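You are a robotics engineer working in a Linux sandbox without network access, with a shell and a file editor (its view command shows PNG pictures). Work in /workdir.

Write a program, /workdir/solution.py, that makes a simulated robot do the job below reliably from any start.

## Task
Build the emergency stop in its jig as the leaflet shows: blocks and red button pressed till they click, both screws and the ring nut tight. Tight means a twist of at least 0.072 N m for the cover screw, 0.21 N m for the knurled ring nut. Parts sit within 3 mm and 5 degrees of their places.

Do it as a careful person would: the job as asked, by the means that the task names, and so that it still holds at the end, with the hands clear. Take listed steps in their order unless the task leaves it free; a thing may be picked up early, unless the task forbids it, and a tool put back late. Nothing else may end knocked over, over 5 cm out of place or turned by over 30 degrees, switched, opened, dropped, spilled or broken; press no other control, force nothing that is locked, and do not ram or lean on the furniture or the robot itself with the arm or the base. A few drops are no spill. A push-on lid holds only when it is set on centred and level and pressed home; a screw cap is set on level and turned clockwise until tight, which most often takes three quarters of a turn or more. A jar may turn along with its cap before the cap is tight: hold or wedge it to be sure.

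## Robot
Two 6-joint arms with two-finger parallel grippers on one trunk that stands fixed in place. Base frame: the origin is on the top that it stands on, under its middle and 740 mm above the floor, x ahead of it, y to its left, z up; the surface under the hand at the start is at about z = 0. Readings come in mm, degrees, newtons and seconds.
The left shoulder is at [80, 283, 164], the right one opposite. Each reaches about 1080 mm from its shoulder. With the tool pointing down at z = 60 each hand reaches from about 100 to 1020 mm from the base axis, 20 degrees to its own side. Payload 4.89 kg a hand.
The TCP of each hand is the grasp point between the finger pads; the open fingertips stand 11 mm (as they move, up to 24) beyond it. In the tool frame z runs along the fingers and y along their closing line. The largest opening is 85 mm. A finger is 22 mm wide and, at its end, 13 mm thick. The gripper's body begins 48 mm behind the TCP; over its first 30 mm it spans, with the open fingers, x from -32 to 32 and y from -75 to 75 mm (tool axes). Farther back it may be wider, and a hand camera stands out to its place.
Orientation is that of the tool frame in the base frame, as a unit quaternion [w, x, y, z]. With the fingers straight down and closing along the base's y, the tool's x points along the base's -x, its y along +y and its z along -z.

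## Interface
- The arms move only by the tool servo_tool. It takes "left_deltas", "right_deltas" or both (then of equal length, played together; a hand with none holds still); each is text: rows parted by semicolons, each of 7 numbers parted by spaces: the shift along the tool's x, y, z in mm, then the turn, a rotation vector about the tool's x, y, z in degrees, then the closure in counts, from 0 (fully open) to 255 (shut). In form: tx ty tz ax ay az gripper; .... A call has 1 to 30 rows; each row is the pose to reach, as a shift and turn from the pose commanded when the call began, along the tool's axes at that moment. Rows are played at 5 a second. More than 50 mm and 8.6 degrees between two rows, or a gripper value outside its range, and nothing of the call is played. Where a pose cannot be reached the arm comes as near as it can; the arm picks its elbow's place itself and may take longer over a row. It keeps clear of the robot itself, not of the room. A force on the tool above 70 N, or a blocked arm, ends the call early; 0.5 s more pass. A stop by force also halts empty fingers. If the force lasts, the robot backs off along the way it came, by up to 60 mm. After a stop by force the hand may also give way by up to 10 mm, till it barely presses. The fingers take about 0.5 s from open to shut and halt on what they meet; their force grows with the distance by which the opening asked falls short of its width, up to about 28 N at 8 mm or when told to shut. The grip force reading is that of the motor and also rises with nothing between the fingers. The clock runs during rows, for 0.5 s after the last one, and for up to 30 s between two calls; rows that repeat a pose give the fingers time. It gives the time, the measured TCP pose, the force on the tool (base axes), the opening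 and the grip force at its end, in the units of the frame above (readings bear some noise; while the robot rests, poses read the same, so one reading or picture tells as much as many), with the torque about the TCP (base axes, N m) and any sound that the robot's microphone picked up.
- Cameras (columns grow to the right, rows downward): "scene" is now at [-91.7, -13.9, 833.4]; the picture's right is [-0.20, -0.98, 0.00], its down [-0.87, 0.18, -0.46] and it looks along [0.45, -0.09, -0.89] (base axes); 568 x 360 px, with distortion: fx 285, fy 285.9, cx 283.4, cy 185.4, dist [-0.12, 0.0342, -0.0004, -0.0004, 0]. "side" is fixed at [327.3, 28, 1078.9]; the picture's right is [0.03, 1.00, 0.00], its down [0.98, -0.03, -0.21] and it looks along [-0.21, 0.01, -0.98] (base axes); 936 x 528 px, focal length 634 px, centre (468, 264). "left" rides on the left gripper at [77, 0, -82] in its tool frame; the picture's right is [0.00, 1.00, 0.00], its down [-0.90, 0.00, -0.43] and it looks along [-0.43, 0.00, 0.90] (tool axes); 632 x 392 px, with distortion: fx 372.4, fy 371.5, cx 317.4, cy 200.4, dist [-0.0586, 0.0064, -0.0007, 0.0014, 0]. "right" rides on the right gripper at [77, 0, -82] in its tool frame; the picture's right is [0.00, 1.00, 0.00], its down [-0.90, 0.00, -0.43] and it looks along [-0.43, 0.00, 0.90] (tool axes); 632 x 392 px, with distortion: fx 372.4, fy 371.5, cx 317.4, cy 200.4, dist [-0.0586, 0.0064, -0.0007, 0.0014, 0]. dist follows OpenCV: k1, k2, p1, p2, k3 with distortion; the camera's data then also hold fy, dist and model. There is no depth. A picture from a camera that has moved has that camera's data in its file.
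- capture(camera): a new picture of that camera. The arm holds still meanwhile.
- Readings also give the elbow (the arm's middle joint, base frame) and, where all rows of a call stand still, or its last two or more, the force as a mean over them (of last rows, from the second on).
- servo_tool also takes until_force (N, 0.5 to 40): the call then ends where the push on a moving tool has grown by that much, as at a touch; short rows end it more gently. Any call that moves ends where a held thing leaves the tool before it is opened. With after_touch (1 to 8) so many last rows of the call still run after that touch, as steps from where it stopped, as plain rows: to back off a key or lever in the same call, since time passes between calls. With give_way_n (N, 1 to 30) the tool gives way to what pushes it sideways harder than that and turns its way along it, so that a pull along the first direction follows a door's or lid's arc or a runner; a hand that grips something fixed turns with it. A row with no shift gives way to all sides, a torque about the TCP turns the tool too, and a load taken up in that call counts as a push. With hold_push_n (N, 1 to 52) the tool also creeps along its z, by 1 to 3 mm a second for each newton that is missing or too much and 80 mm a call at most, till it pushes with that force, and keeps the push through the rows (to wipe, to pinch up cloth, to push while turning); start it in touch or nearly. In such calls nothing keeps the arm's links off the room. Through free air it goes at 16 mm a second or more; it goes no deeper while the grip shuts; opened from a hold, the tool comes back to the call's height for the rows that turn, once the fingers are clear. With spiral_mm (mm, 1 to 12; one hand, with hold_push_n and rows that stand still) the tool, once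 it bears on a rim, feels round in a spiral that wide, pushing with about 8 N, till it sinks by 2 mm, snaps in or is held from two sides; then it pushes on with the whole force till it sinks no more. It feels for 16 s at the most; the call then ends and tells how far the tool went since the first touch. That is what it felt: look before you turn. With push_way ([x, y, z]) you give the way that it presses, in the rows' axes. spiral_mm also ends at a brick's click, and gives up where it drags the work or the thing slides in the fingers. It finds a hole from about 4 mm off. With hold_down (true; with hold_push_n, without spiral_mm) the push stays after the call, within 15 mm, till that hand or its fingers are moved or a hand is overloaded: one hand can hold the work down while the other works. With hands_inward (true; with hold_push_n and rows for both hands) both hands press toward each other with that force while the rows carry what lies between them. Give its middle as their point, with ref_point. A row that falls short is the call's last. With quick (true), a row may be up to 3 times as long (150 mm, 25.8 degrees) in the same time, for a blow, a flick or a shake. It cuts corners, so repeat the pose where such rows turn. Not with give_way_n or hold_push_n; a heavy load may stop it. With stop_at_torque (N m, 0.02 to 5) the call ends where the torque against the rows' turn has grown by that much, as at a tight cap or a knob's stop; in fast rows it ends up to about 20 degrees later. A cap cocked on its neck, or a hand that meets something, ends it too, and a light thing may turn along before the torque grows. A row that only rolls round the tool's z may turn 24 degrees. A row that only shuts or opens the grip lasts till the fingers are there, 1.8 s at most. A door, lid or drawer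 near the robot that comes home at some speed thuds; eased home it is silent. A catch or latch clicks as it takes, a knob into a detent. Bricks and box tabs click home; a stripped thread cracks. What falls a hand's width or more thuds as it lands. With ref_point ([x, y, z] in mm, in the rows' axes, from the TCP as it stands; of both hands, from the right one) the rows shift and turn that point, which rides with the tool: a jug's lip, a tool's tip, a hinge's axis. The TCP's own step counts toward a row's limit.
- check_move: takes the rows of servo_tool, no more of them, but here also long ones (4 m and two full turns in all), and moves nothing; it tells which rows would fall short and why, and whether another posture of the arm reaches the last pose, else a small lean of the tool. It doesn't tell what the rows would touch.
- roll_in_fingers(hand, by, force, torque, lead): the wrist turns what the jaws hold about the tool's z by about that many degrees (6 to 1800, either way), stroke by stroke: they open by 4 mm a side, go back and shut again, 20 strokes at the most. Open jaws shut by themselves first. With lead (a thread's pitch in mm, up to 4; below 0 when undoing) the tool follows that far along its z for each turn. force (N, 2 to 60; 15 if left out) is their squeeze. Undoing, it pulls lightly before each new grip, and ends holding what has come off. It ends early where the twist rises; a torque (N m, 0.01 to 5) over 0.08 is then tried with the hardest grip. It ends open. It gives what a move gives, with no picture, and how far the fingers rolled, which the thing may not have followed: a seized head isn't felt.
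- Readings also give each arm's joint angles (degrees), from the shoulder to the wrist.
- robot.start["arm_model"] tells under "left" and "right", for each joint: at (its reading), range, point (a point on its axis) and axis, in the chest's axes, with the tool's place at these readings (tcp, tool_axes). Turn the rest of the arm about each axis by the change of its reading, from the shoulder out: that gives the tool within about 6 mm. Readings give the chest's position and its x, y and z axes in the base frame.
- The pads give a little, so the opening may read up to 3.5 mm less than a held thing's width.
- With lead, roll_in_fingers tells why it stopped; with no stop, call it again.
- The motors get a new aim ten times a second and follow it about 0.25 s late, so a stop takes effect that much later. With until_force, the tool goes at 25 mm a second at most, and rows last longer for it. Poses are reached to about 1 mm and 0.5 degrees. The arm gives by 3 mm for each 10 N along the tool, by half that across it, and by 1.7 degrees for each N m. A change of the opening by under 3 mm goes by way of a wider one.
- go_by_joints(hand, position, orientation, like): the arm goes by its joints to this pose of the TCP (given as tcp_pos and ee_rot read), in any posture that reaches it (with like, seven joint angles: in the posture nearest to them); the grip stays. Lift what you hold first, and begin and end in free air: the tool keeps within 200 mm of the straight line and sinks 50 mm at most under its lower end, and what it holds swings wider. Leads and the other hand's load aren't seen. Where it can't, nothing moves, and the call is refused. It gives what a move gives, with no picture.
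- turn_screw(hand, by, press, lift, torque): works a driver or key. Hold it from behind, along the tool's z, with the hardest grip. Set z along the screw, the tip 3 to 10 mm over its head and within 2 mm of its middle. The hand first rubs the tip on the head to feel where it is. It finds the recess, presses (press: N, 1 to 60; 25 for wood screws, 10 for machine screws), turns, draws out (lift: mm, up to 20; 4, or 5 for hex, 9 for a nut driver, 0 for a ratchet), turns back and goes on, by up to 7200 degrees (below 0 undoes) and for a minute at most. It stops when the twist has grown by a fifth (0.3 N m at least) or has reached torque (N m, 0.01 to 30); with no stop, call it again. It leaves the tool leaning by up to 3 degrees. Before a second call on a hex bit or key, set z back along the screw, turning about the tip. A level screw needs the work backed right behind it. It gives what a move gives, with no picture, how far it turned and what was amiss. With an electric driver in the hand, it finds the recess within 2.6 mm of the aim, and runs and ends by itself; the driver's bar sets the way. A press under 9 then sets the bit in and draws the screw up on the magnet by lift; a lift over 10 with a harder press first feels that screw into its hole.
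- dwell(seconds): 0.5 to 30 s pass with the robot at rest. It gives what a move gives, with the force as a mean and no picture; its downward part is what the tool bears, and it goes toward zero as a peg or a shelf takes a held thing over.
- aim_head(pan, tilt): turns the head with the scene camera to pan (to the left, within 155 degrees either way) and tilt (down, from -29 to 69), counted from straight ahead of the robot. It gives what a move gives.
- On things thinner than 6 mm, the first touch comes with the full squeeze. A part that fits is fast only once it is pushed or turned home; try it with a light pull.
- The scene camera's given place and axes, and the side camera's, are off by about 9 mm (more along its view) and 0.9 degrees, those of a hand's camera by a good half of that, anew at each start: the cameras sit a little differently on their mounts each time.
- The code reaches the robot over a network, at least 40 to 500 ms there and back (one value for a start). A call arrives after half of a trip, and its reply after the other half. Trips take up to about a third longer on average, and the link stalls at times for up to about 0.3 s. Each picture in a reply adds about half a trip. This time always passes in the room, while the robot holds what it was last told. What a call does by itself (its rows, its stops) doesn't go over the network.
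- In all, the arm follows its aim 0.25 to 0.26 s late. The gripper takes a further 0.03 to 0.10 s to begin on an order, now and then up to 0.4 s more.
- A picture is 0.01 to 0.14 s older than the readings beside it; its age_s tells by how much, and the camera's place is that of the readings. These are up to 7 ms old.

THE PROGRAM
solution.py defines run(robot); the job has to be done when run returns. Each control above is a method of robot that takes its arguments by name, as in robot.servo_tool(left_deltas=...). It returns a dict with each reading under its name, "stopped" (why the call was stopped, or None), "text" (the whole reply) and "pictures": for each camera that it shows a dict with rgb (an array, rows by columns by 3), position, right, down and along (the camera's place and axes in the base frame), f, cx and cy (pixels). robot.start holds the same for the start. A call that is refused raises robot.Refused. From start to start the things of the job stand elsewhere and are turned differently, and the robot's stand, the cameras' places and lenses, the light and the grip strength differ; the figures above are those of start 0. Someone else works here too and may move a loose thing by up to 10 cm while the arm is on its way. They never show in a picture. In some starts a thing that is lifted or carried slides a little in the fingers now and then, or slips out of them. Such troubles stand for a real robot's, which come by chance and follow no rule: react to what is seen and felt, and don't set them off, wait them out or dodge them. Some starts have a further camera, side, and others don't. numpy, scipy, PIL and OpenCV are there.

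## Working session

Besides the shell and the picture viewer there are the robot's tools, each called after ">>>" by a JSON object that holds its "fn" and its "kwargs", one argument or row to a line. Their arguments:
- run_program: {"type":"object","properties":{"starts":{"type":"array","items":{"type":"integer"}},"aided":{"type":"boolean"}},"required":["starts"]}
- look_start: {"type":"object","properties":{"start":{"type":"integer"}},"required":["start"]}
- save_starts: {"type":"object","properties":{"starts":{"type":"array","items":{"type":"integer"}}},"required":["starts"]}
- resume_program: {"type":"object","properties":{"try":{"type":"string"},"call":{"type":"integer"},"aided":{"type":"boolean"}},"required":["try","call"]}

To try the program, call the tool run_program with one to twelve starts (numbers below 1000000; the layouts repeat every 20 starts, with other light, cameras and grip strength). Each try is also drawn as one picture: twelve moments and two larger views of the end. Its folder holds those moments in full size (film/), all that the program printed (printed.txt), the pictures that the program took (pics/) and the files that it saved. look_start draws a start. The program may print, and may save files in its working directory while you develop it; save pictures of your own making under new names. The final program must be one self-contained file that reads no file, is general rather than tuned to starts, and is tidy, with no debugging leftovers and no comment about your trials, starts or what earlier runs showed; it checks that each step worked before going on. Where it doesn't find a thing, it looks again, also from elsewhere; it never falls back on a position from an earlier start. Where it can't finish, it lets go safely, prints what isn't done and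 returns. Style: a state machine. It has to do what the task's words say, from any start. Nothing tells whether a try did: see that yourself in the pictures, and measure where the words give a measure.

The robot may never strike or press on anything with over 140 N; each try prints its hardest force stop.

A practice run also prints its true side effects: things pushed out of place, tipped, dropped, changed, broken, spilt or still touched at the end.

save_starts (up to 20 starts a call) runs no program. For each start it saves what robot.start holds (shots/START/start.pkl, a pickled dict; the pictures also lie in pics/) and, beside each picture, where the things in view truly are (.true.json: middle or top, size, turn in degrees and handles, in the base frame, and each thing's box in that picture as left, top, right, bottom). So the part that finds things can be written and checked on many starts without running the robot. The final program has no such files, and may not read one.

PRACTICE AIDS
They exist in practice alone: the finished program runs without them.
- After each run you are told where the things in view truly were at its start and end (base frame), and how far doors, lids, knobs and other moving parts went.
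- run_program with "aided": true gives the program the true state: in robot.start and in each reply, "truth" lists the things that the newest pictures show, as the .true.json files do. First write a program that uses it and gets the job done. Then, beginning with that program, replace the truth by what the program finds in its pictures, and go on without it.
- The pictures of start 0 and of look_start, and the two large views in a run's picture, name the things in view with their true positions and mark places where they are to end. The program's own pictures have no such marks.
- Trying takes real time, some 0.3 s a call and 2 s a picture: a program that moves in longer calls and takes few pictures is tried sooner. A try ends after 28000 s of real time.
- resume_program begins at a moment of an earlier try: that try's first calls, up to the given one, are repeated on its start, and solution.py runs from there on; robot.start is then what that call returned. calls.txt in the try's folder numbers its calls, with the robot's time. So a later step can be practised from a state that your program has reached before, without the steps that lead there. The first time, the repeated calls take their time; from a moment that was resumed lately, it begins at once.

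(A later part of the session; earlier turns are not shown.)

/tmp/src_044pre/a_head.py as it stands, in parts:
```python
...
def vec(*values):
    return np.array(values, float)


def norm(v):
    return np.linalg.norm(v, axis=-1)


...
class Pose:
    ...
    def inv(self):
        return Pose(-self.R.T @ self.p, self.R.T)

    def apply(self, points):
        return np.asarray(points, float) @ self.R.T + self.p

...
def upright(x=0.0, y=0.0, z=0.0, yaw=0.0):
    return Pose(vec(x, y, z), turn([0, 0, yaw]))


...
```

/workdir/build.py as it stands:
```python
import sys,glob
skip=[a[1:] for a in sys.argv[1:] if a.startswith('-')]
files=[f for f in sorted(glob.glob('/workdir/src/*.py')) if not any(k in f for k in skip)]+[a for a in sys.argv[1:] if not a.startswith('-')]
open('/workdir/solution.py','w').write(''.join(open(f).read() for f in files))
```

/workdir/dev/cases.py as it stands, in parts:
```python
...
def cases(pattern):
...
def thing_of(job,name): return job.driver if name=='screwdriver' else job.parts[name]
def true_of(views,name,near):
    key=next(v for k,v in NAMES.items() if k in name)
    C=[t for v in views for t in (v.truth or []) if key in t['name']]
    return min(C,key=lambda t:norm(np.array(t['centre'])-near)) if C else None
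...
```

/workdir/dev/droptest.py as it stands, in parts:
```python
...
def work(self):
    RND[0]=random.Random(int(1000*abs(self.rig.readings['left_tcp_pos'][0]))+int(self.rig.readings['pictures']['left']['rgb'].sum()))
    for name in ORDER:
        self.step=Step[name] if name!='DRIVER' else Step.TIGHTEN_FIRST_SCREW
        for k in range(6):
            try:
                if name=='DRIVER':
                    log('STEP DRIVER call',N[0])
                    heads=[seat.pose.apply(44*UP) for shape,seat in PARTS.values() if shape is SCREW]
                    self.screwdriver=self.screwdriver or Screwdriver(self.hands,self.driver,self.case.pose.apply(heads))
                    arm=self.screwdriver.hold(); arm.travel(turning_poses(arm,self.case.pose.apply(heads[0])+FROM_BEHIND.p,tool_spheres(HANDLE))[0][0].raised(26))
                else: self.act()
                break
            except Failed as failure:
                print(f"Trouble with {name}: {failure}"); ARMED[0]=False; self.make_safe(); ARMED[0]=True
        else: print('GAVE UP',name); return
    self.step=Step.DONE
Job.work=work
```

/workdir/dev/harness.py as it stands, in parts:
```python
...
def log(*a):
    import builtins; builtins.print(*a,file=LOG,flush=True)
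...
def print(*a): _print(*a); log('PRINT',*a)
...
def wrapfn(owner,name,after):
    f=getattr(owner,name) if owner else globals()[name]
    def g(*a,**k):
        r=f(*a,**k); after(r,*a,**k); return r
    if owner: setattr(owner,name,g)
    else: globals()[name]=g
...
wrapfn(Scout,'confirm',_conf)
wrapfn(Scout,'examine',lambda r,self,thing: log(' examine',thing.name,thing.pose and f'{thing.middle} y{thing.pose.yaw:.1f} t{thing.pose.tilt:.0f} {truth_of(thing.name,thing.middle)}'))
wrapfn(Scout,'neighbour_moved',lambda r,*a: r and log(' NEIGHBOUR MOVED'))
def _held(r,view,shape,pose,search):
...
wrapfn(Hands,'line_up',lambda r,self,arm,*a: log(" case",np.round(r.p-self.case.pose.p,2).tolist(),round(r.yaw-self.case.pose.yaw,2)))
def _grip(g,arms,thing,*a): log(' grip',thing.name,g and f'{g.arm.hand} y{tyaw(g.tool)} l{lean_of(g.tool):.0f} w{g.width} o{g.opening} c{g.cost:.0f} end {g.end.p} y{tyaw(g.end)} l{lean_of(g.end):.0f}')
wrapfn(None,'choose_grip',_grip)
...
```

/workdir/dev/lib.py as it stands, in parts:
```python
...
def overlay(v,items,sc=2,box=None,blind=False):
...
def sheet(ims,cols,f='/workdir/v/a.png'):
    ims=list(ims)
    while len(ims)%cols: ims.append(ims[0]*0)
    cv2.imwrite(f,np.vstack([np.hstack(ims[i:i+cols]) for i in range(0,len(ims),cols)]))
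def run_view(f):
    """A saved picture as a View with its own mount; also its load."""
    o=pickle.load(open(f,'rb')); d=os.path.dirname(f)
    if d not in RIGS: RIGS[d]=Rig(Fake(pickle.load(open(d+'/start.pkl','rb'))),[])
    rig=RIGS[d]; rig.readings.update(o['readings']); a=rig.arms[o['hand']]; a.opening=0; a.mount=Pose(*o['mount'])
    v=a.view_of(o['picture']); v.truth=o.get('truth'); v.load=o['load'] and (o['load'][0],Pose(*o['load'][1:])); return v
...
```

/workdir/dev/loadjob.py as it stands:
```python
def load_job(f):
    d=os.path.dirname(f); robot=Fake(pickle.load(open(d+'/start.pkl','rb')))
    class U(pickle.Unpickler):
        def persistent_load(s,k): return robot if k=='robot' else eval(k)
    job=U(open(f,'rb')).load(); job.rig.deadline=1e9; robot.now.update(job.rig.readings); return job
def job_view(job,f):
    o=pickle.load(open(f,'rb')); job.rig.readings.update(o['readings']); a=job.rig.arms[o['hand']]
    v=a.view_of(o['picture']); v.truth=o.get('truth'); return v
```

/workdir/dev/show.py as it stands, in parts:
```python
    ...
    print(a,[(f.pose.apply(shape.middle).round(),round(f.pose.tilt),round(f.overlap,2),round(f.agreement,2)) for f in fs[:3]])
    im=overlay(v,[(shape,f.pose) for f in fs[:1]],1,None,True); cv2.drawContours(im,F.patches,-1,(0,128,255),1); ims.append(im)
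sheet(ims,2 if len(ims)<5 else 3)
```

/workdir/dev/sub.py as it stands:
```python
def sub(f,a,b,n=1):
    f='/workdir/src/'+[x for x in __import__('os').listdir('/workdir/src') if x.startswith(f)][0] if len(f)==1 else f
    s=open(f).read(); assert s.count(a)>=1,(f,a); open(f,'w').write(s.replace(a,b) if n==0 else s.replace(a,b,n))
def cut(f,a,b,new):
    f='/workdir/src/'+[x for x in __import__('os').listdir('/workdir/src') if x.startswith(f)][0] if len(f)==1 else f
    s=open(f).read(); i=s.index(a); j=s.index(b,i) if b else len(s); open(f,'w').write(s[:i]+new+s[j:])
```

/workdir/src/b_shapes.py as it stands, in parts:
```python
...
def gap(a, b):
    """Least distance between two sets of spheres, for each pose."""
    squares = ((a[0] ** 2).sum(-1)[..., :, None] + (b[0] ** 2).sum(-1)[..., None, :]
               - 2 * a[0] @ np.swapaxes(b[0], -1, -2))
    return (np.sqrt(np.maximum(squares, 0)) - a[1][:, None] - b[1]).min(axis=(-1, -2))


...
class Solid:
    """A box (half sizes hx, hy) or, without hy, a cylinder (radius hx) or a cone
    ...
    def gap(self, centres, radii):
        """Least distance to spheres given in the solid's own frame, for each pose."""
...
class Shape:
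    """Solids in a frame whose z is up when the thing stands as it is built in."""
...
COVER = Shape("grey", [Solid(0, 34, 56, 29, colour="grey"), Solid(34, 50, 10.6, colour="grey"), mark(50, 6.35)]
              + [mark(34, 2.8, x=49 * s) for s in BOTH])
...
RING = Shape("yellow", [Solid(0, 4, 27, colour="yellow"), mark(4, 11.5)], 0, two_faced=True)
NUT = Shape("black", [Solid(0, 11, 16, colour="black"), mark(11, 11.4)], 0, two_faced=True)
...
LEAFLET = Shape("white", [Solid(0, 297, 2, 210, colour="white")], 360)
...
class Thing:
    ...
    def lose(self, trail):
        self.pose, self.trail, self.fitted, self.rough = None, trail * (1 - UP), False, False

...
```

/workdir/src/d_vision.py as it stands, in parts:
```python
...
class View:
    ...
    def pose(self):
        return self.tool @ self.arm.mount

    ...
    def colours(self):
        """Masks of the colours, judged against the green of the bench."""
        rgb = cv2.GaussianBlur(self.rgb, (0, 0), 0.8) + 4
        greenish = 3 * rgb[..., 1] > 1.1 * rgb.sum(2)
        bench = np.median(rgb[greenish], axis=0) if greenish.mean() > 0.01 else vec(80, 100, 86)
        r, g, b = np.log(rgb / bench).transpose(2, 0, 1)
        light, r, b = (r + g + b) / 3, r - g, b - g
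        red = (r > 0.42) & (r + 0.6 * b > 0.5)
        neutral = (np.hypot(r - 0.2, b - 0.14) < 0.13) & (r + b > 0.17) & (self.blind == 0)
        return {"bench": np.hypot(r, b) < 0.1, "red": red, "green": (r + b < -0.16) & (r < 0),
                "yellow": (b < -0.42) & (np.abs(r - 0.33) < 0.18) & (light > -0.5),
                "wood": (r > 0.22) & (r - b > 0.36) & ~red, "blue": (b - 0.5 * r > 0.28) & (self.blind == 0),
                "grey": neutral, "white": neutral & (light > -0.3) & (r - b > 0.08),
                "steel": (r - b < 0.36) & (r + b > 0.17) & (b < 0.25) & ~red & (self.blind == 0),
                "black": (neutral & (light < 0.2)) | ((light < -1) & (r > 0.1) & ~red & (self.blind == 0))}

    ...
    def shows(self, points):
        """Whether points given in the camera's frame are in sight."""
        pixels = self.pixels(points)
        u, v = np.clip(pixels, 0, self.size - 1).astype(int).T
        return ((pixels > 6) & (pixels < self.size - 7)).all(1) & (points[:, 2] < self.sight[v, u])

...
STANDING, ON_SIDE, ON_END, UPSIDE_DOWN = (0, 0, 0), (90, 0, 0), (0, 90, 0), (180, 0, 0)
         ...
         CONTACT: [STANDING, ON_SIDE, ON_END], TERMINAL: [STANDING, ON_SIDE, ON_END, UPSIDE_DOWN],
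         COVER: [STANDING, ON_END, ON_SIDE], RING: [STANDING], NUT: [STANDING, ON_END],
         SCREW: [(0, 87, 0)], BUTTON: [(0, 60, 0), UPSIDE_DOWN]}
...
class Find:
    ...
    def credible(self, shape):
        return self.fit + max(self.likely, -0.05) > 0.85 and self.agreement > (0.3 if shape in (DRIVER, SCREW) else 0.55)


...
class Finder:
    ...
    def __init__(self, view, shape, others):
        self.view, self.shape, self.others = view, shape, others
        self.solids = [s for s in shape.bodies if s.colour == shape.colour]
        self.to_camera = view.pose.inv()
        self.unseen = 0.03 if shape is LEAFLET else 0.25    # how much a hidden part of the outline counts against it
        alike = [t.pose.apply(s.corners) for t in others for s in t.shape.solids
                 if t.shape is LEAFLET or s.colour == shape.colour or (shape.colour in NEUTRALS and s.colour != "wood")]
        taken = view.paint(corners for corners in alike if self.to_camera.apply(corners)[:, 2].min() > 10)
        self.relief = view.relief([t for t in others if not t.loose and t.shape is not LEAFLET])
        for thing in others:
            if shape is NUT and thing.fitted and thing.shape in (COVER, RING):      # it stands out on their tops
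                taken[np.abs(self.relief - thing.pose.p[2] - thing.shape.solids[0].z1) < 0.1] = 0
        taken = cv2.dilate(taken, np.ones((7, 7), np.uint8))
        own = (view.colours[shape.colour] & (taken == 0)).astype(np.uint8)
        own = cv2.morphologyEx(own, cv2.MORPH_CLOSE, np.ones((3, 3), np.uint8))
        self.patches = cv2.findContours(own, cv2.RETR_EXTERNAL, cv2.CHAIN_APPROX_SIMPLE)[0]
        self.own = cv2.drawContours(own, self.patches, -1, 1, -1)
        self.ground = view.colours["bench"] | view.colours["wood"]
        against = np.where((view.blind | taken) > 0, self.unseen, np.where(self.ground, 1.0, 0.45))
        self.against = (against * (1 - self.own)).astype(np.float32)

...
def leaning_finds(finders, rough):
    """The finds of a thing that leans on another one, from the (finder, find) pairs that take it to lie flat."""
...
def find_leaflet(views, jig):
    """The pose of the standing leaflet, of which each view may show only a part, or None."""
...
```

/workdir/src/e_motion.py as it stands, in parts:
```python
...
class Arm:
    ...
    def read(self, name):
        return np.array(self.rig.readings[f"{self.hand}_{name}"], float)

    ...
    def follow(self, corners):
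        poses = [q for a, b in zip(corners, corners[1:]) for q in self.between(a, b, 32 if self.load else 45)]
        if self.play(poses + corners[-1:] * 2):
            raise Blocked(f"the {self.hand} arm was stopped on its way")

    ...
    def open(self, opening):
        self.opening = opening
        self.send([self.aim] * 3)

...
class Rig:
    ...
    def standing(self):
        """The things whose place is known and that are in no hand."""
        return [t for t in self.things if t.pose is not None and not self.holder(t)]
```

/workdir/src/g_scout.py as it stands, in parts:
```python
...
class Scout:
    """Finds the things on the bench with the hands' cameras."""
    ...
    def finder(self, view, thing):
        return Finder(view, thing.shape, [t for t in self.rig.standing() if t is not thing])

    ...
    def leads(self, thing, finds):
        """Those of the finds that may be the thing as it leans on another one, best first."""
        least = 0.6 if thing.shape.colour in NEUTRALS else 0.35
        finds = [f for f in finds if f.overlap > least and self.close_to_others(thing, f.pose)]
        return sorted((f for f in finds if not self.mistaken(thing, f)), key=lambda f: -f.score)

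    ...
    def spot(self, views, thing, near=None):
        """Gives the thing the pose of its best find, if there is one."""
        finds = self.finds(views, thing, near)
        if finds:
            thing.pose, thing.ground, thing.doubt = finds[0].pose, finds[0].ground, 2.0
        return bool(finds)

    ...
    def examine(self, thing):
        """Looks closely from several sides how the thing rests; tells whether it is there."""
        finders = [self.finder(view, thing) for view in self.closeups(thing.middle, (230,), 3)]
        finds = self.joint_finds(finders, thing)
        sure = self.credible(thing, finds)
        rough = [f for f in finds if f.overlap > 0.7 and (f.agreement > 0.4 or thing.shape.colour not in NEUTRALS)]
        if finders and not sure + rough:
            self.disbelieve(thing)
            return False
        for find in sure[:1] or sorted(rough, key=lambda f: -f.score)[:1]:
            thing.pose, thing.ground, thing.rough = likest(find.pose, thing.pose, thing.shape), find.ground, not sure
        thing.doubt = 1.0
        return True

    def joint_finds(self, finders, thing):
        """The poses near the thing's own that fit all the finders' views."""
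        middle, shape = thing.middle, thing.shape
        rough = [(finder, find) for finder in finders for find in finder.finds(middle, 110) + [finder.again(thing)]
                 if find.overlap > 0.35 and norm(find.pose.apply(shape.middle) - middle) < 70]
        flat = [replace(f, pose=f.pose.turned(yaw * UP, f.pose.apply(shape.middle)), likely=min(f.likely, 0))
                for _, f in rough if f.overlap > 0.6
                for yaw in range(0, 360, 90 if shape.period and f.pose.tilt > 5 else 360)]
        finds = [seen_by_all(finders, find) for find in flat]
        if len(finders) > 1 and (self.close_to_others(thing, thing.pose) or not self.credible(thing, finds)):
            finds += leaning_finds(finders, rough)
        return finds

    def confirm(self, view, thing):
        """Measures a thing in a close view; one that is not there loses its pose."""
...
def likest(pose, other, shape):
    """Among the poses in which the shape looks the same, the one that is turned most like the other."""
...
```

```bash
cd /workdir; cat > /tmp/t8.py <<'EOF'
exec(open('/workdir/dev/cases.py').read())
ims=[]
def test(run,jobf,name,first,n=3):
    d=f'/workdir/runs/{run}'; job=load_job(f'{d}/{jobf}'); thing=thing_of(job,name)
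    for a in job.rig.arms.values(): a.load=None
    views=[job_view(job,f'{d}/p{first+k:03d}.pkl') for k in range(n)]; thing.lose(vec(0,0,0)); s=job.scout; s.mistakes=[]
    s.closeups=lambda p,*a:[v for v in views if v.shows(v.pose.inv().apply([p]))[0]][:3]
    finds=[f for v in views for f in s.finder(v,thing).finds()]; C=s.credible(thing,finds); L=s.leads(thing,finds)[:4]
    ok=s.follow(thing,C) or s.follow(thing,L); T=true_of(views,name,thing.middle if ok else vec(130,50,50))
    q=thing.pose if ok else upright(*T['centre']); print(run,ok,ok and thing.middle,T['centre'],[(t.name,t.fitted,t.middle) for t in job.rig.standing() if t.shape is COVER])
    for v in views:
        im=overlay(v,[(thing.shape,q)],2,300); f=s.finder(v,thing); v.rgb=np.dstack([f.own*255,(f.relief*3).clip(0,255),f.against*255]).astype(np.float32); ims.append(np.vstack([im,overlay(v,[(thing.shape,q)],2,300)]))
test('043_start5','job_0079_RING.pkl','legend ring',29); test('043_start2','job_0106_NUT.pkl','ring nut',29); sheet(ims,6)
EOF
python3 - <<'EOF'
exec(open('/workdir/dev/sub.py').read())
sub('g',"if finders and not sure + rough:","if not sure + rough:")
sub('g',"""        for find in sure[:1] or sorted(rough, key=lambda f: -f.score)[:1]:
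            thing.pose, thing.ground, thing.rough = likest(find.pose, thing.pose, thing.shape), find.ground, not sure
        thing.doubt = 1.0
""","""        find = max(sure or rough, key=lambda f: f.score)
        thing.pose, thing.ground = likest(find.pose, thing.pose, thing.shape), find.ground
        thing.doubt, thing.rough = 1.0, not sure
""")
EOF
export OMP_NUM_THREADS=1 OPENBLAS_NUM_THREADS=1; python3 /tmp/t8.py
```

```text
043_start5 True [132.67  25.29  56.79] [130.0, 29.0, 77.0] [('cover', True, array([129.95,  50.03,  55.  ]))]
043_start2 True [195.38 -21.62  43.02] [213.0, 144.0, 36.0] [('cover', True, array([170.09, -50.06,  55.  ]))]
```

View /workdir/v/a.png

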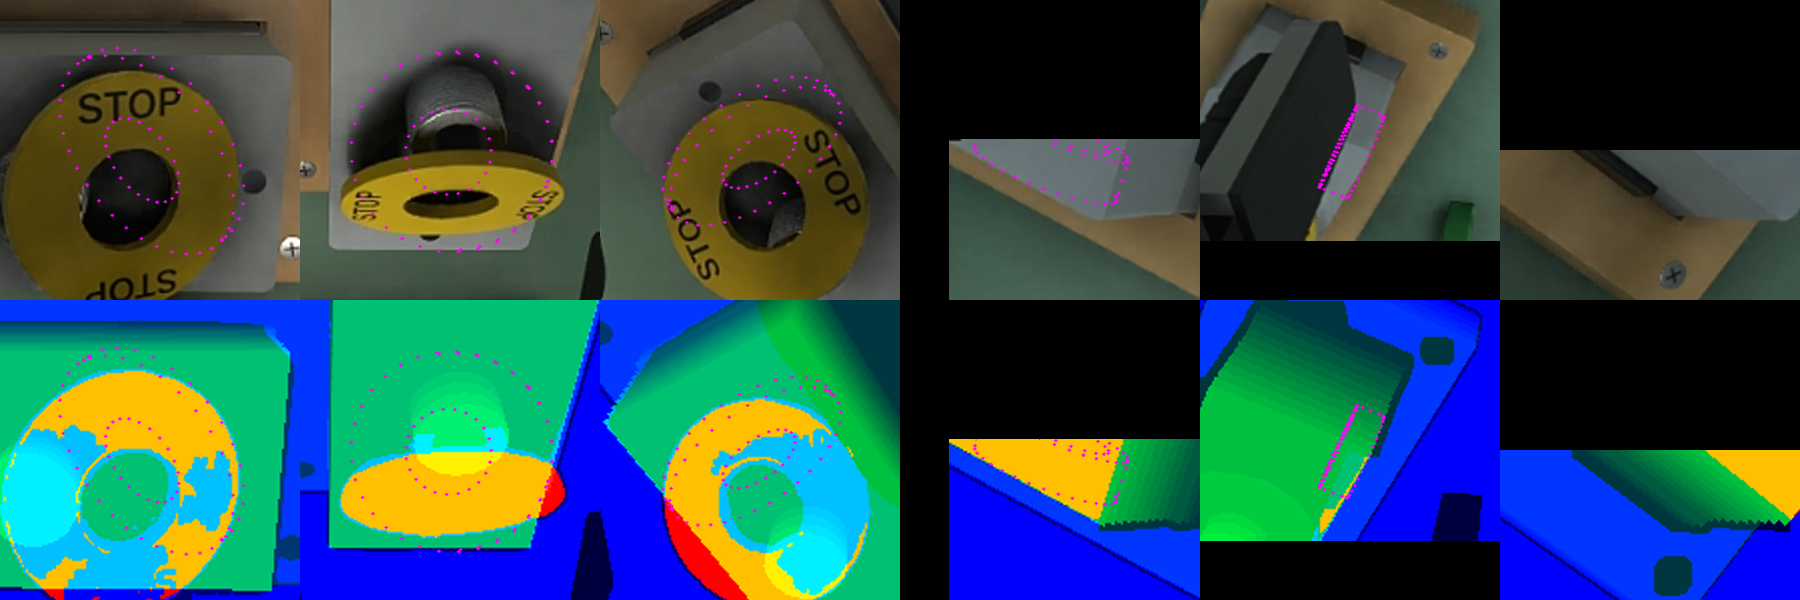

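```bash
cd /workdir; python3 - <<'EOF'
exec(open('/workdir/dev/sub.py').read())
sub('d','''"yellow": (b < -0.42) & (np.abs(r - 0.33) < 0.18) & (light > -0.5),''','''"yellow": (b < -0.42) & (np.abs(r - 0.33) < 0.18) & (light > -0.5) | (b < -0.8) & (r > 0.1) & ~red,''')
cut('d','''        for thing in others:
            if shape is NUT and thing.fitted''','''        own = (view.colours[shape.colour]''','''        taken = cv2.dilate(taken, np.ones((7, 7), np.uint8))
        for thing in others:
            if shape is NUT and thing.fitted and thing.shape in (COVER, RING):      # it is darker than their tops
                top, light = np.abs(self.relief - thing.pose.p[2] - thing.shape.solids[0].z1) < 0.1, view.rgb.sum(2)
                taken[top & (light < 0.7 * np.percentile(light[top], 70) if top.any() else top)] = 0
''')
sub('g',"""            finds += leaning_finds(finders, rough)
        return finds
""","""            finds += leaning_finds(finders, rough)
        solid = [t for t in self.rig.standing() if t.fitted and shape.two_faced]
        return [f for f in finds if all(t.gap((f.pose.apply(shape.corners), 0)) > -3 for t in solid)]
""")
EOF
export OMP_NUM_THREADS=1 OPENBLAS_NUM_THREADS=1; python3 /tmp/t7.py 0 > /tmp/o0 2>&1 & python3 /tmp/t7.py 1 > /tmp/o1 2>&1; wait; cat /tmp/o0 /tmp/o1 | sed 's/leads \[.*\)\] /../' | cut -c1-330; grep -n "p042\|p043\|p044\|p045\|p046\|p047\|FORCED\|STEP" runs/043_start14/log.txt | head -14 | cut -c1-100
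```

```text
1:STEP SURVEY call 0 t0 real 0
18:STEP CALIBRATE call 14 t30 real 39
44:STEP INVENTORY call 37 t90 real 133
67:STEP COVER call 39 t106 real 194
78:FORCED DROP cover [152.8 183.   96.9]
80:STEP COVER call 47 t125 real 217
135:STEP RING call 84 t219 real 383
146:FORCED DROP legend ring [129.4 149.8 114.2]
148:STEP RING call 92 t258 real 464
207:STEP RING call 131 t348 real 579
227:  #143 pic p042 left
231:  #145 pic p043 right
236:  #148 pic p044 left
241:  #151 pic p045 rightsed: -e expression #1, char 21: Unmatched ) or \)
```

```bash
cat /tmp/o0 /tmp/o1 | cut -c1-300; cd /workdir; cat > /tmp/t9.py <<'EOF'
exec(open('/workdir/dev/cases.py').read())
ims=[]
for run,P,c in (('043_start14',(42,43,44,45),(95,172,44)),('043_start11',(53,54,55),(211,-38,45))):
    for p in P:
        v=run_view(f'/workdir/runs/{run}/p{p:03d}.pkl'); im=overlay(v,[(Shape('x',[Solid(0,1,1)]),upright(*c))],1,200); v.rgb=np.dstack([v.colours['yellow']*255]*3).astype(np.float32); ims.append(np.vstack([im,overlay(v,[(Shape('x',[Solid(0,1,1)]),upright(*c))],1,200)]))
sheet(ims,7)
EOF
python3 /tmp/t9.py
```

```text
043_start19 cover cred 2 leads [((152, 182, 25), 0.93), ((143, 188, 25), 0.89), ((152, 182, 25), 0.93), ((143, 188, 25), 0.89)] (array([-83.7,  55.1,  29. ]), 90, False) ([148.0, 185.0, 34.0], 9) 10s
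043_start17 ring nut cred 4 leads [((167, -7, 70), 0.9), ((167, -7, 70), 0.84), ((170, -16, 80), 0.88), ((169, -13, 80), 0.88)] (array([167.5,  -7. ,  70.8]), 8, False) ([167.0, -7.0, 71.0], 8) 12s
043_start11 legend ring cred 0 leads [((221, -57, 20), 0.71), ((224, -42, 20), 0.36), ((195, -51, 20), 0.37)] False ([211.0, -38.0, 45.0], 76) 6s
043_start8 cover cred 6 leads [((-114, -152, 25), 0.74), ((-114, -152, 25), 0.74), ((143, -79, 43), 0.8), ((143, -79, 43), 0.8)] (array([388. ,   7.9,  25. ]), 0, False) ([147.0, -77.0, 54.0], 12) 7s
043_start14 legend ring cred 0 leads [] False ([95.0, 172.0, 44.0], 105) 0s
043_start5 legend ring cred 1 leads [((127, -32, 20), 0.76), ((129, 31, 66), 0.9), ((133, 33, 66), 0.82), ((130, 22, 66), 0.77)] (array([129.8,  29.3,  77.7]), 25, False) ([130.0, 29.0, 77.0], 25) 6s
043_start2 ring nut cred 6 leads [] False ([213.0, 144.0, 36.0], 180) 7s
043_start5 legend ring cred 1 leads [((128, 32, 66), 0.85), ((133, 34, 66), 0.81), ((137, 28, 66), 0.87), ((165, 14, 20), 0.68)] (array([129.9,  29.4,  77.9]), 25, False) ([130.0, 29.0, 77.0], 25) 9s
```

View /workdir/v/a.png

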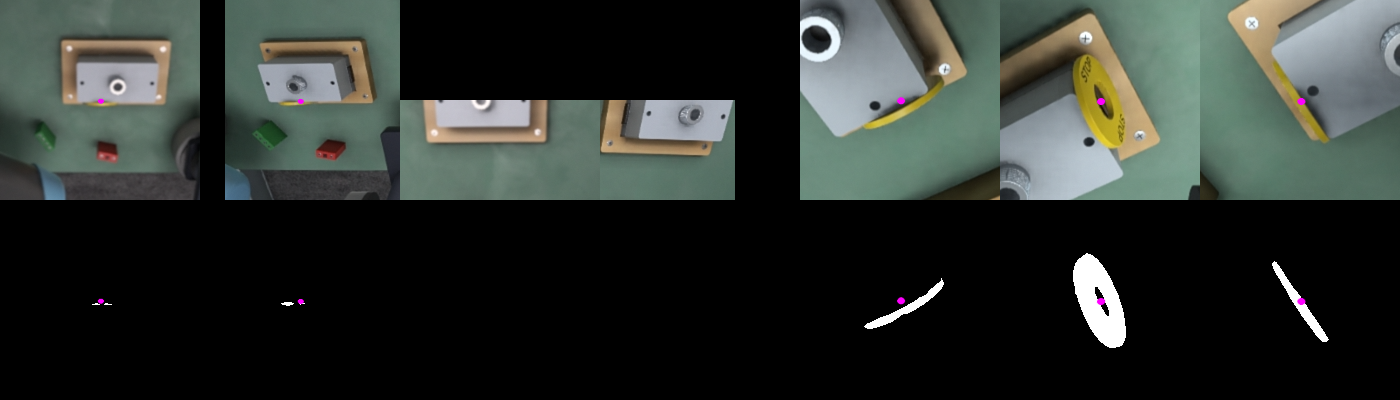

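```bash
cd /workdir; python3 - <<'EOF'
exec(open('/workdir/dev/sub.py').read())
sub('d',"RING: [STANDING], NUT","RING: [STANDING, (0, 78, 0)], NUT")
s=open('/tmp/t8.py').read()
s=s[:s.index("test('043_start5'")].replace("ims.append(np.vstack([im,overlay(v,[(thing.shape,q)],2,300)]))","ims.append(im)").replace("im=overlay(v,[(thing.shape,q)],2,300)","im=overlay(v,[(thing.shape,q)],1,240)")+"""
g=lambda r,s:os.path.basename(sorted(glob.glob(f'/workdir/runs/{r}/job_*_{s}.pkl'))[-1])
test('043_start19',g('043_start19','COVER'),'cover',17); test('043_start8',g('043_start8','COVER'),'cover',29); test('043_start11',g('043_start11','RING'),'legend ring',53); sheet(ims,6)"""
open('/tmp/t8.py','w').write(s)
EOF
export OMP_NUM_THREADS=1 OPENBLAS_NUM_THREADS=1; python3 /tmp/t8.py
```

```text
043_start19 True [147.46 184.41  34.98] [148.0, 185.0, 34.0] [('cover', False, array([147.46, 184.41,  34.98]))]
043_start8 True [387.98   7.92  25.  ] [147.0, -77.0, 54.0] [('cover', False, array([387.98,   7.92,  25.  ]))]
043_start11 True [210.9  -38.31  44.83] [211.0, -38.0, 45.0] [('cover', True, array([ 220.  , -100.07,   55.  ]))]
```

View /workdir/v/a.png

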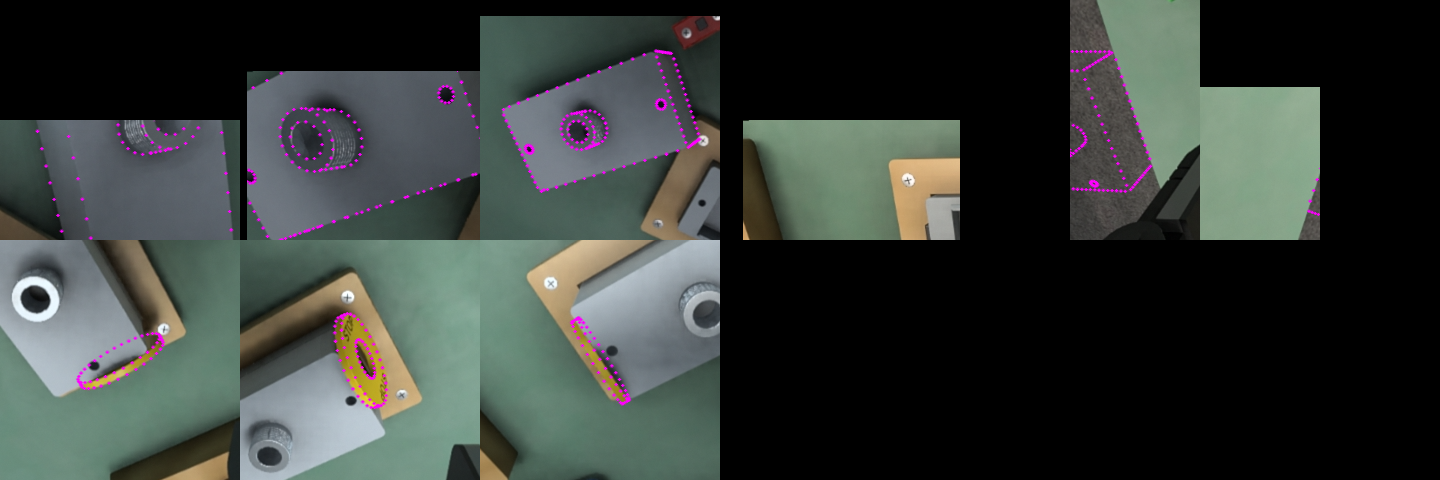

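```bash
cd /workdir; cat > /tmp/t10.py <<'EOF'
exec(open('/workdir/dev/cases.py').read())
for d in sorted(glob.glob('/workdir/runs/042_*'))[int(sys.argv[1])::2]:
    job=load_job(sorted(glob.glob(d+'/job_*FIRST_CONTACT*'))[0]); views=[job_view(job,f'{d}/p{k:03d}.pkl') for k in range(1,5)]; out=[]
    old=[t for t in job.rig.things if t.shape is LEAFLET][0].pose; q=find_leaflet(views,job.jig); out.append(f'leaf {norm(q.p-old.p):.0f}')
    for n in ('legend ring','ring nut'):
        t=job.parts[n]; m=t.middle; t.pose=None; r=job.scout.spot(views,t); out.append(f"{n} {r and round(norm(t.middle-m),1)}")
        if not r: t.pose=upright(*m)
    print(d[-3:],*out,end=' | ',flush=True)
EOF
export OMP_NUM_THREADS=1 OPENBLAS_NUM_THREADS=1; python3 /tmp/t10.py 0 > /tmp/o0 2>&1 & python3 /tmp/t10.py 1 > /tmp/o1 2>&1; wait; cat /tmp/o0 /tmp/o1
python3 - <<'EOF'
exec(open('/workdir/dev/sub.py').read())
sub('/workdir/dev/harness.py',"log(' examine',thing.name,thing.pose and f'{thing.middle} y{thing.pose.yaw:.1f} t{thing.pose.tilt:.0f} ","log(' examine',thing.name,thing.pose and f'{thing.middle} y{thing.pose.yaw:.1f} t{thing.pose.tilt:.0f} {\"ROUGH\"*thing.rough} ")
sub('/workdir/dev/harness.py',"wrapfn(Scout,'neighbour_moved'","""_examine=Scout.examine
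def examine(self,thing): log(' spot',thing.name,(thing.middle,round(thing.pose.yaw),round(thing.pose.tilt))); return _examine(self,thing)
Scout.examine=examine
wrapfn(Scout,'neighbour_moved'""")
sub('/workdir/dev/harness.py',"c{g.cost:.0f} end","c{g.cost:.0f}{\" ROUGH\"*g.rough} end")
sub('/workdir/dev/droptest.py',"ARMED[0]=True\n        else:","ARMED[0]=True\n                if isinstance(failure,Missing): failure.part.lose(failure.part.middle)\n        else:")
EOF
python3 build.py dev/harness.py && python3 -c "import solution"; cp -r src /tmp/src_044
```

```text
200 leaf 0 legend ring 0.0 ring nut 0.0 | 202 leaf 0 legend ring 0.0 ring nut 0.0 | 204 leaf 0 legend ring 0.0 ring nut False | 206 leaf 0 legend ring 0.0 ring nut 0.0 | 208 leaf 0 legend ring 0.0 ring nut 0.0 | 210 leaf 0 legend ring 0.0 ring nut 0.0 | 201 leaf 0 legend ring 0.0 ring nut 0.0 | 203 leaf 0 legend ring 0.0 ring nut 0.0 | 205 leaf 0 legend ring 0.0 ring nut 0.0 | 207 leaf 0 legend ring 0.0 ring nut 0.0 | 209 leaf 0 legend ring 0.0 ring nut 0.0 | 211 leaf 0 legend ring 0.0 ring nut 0.0 | 
```

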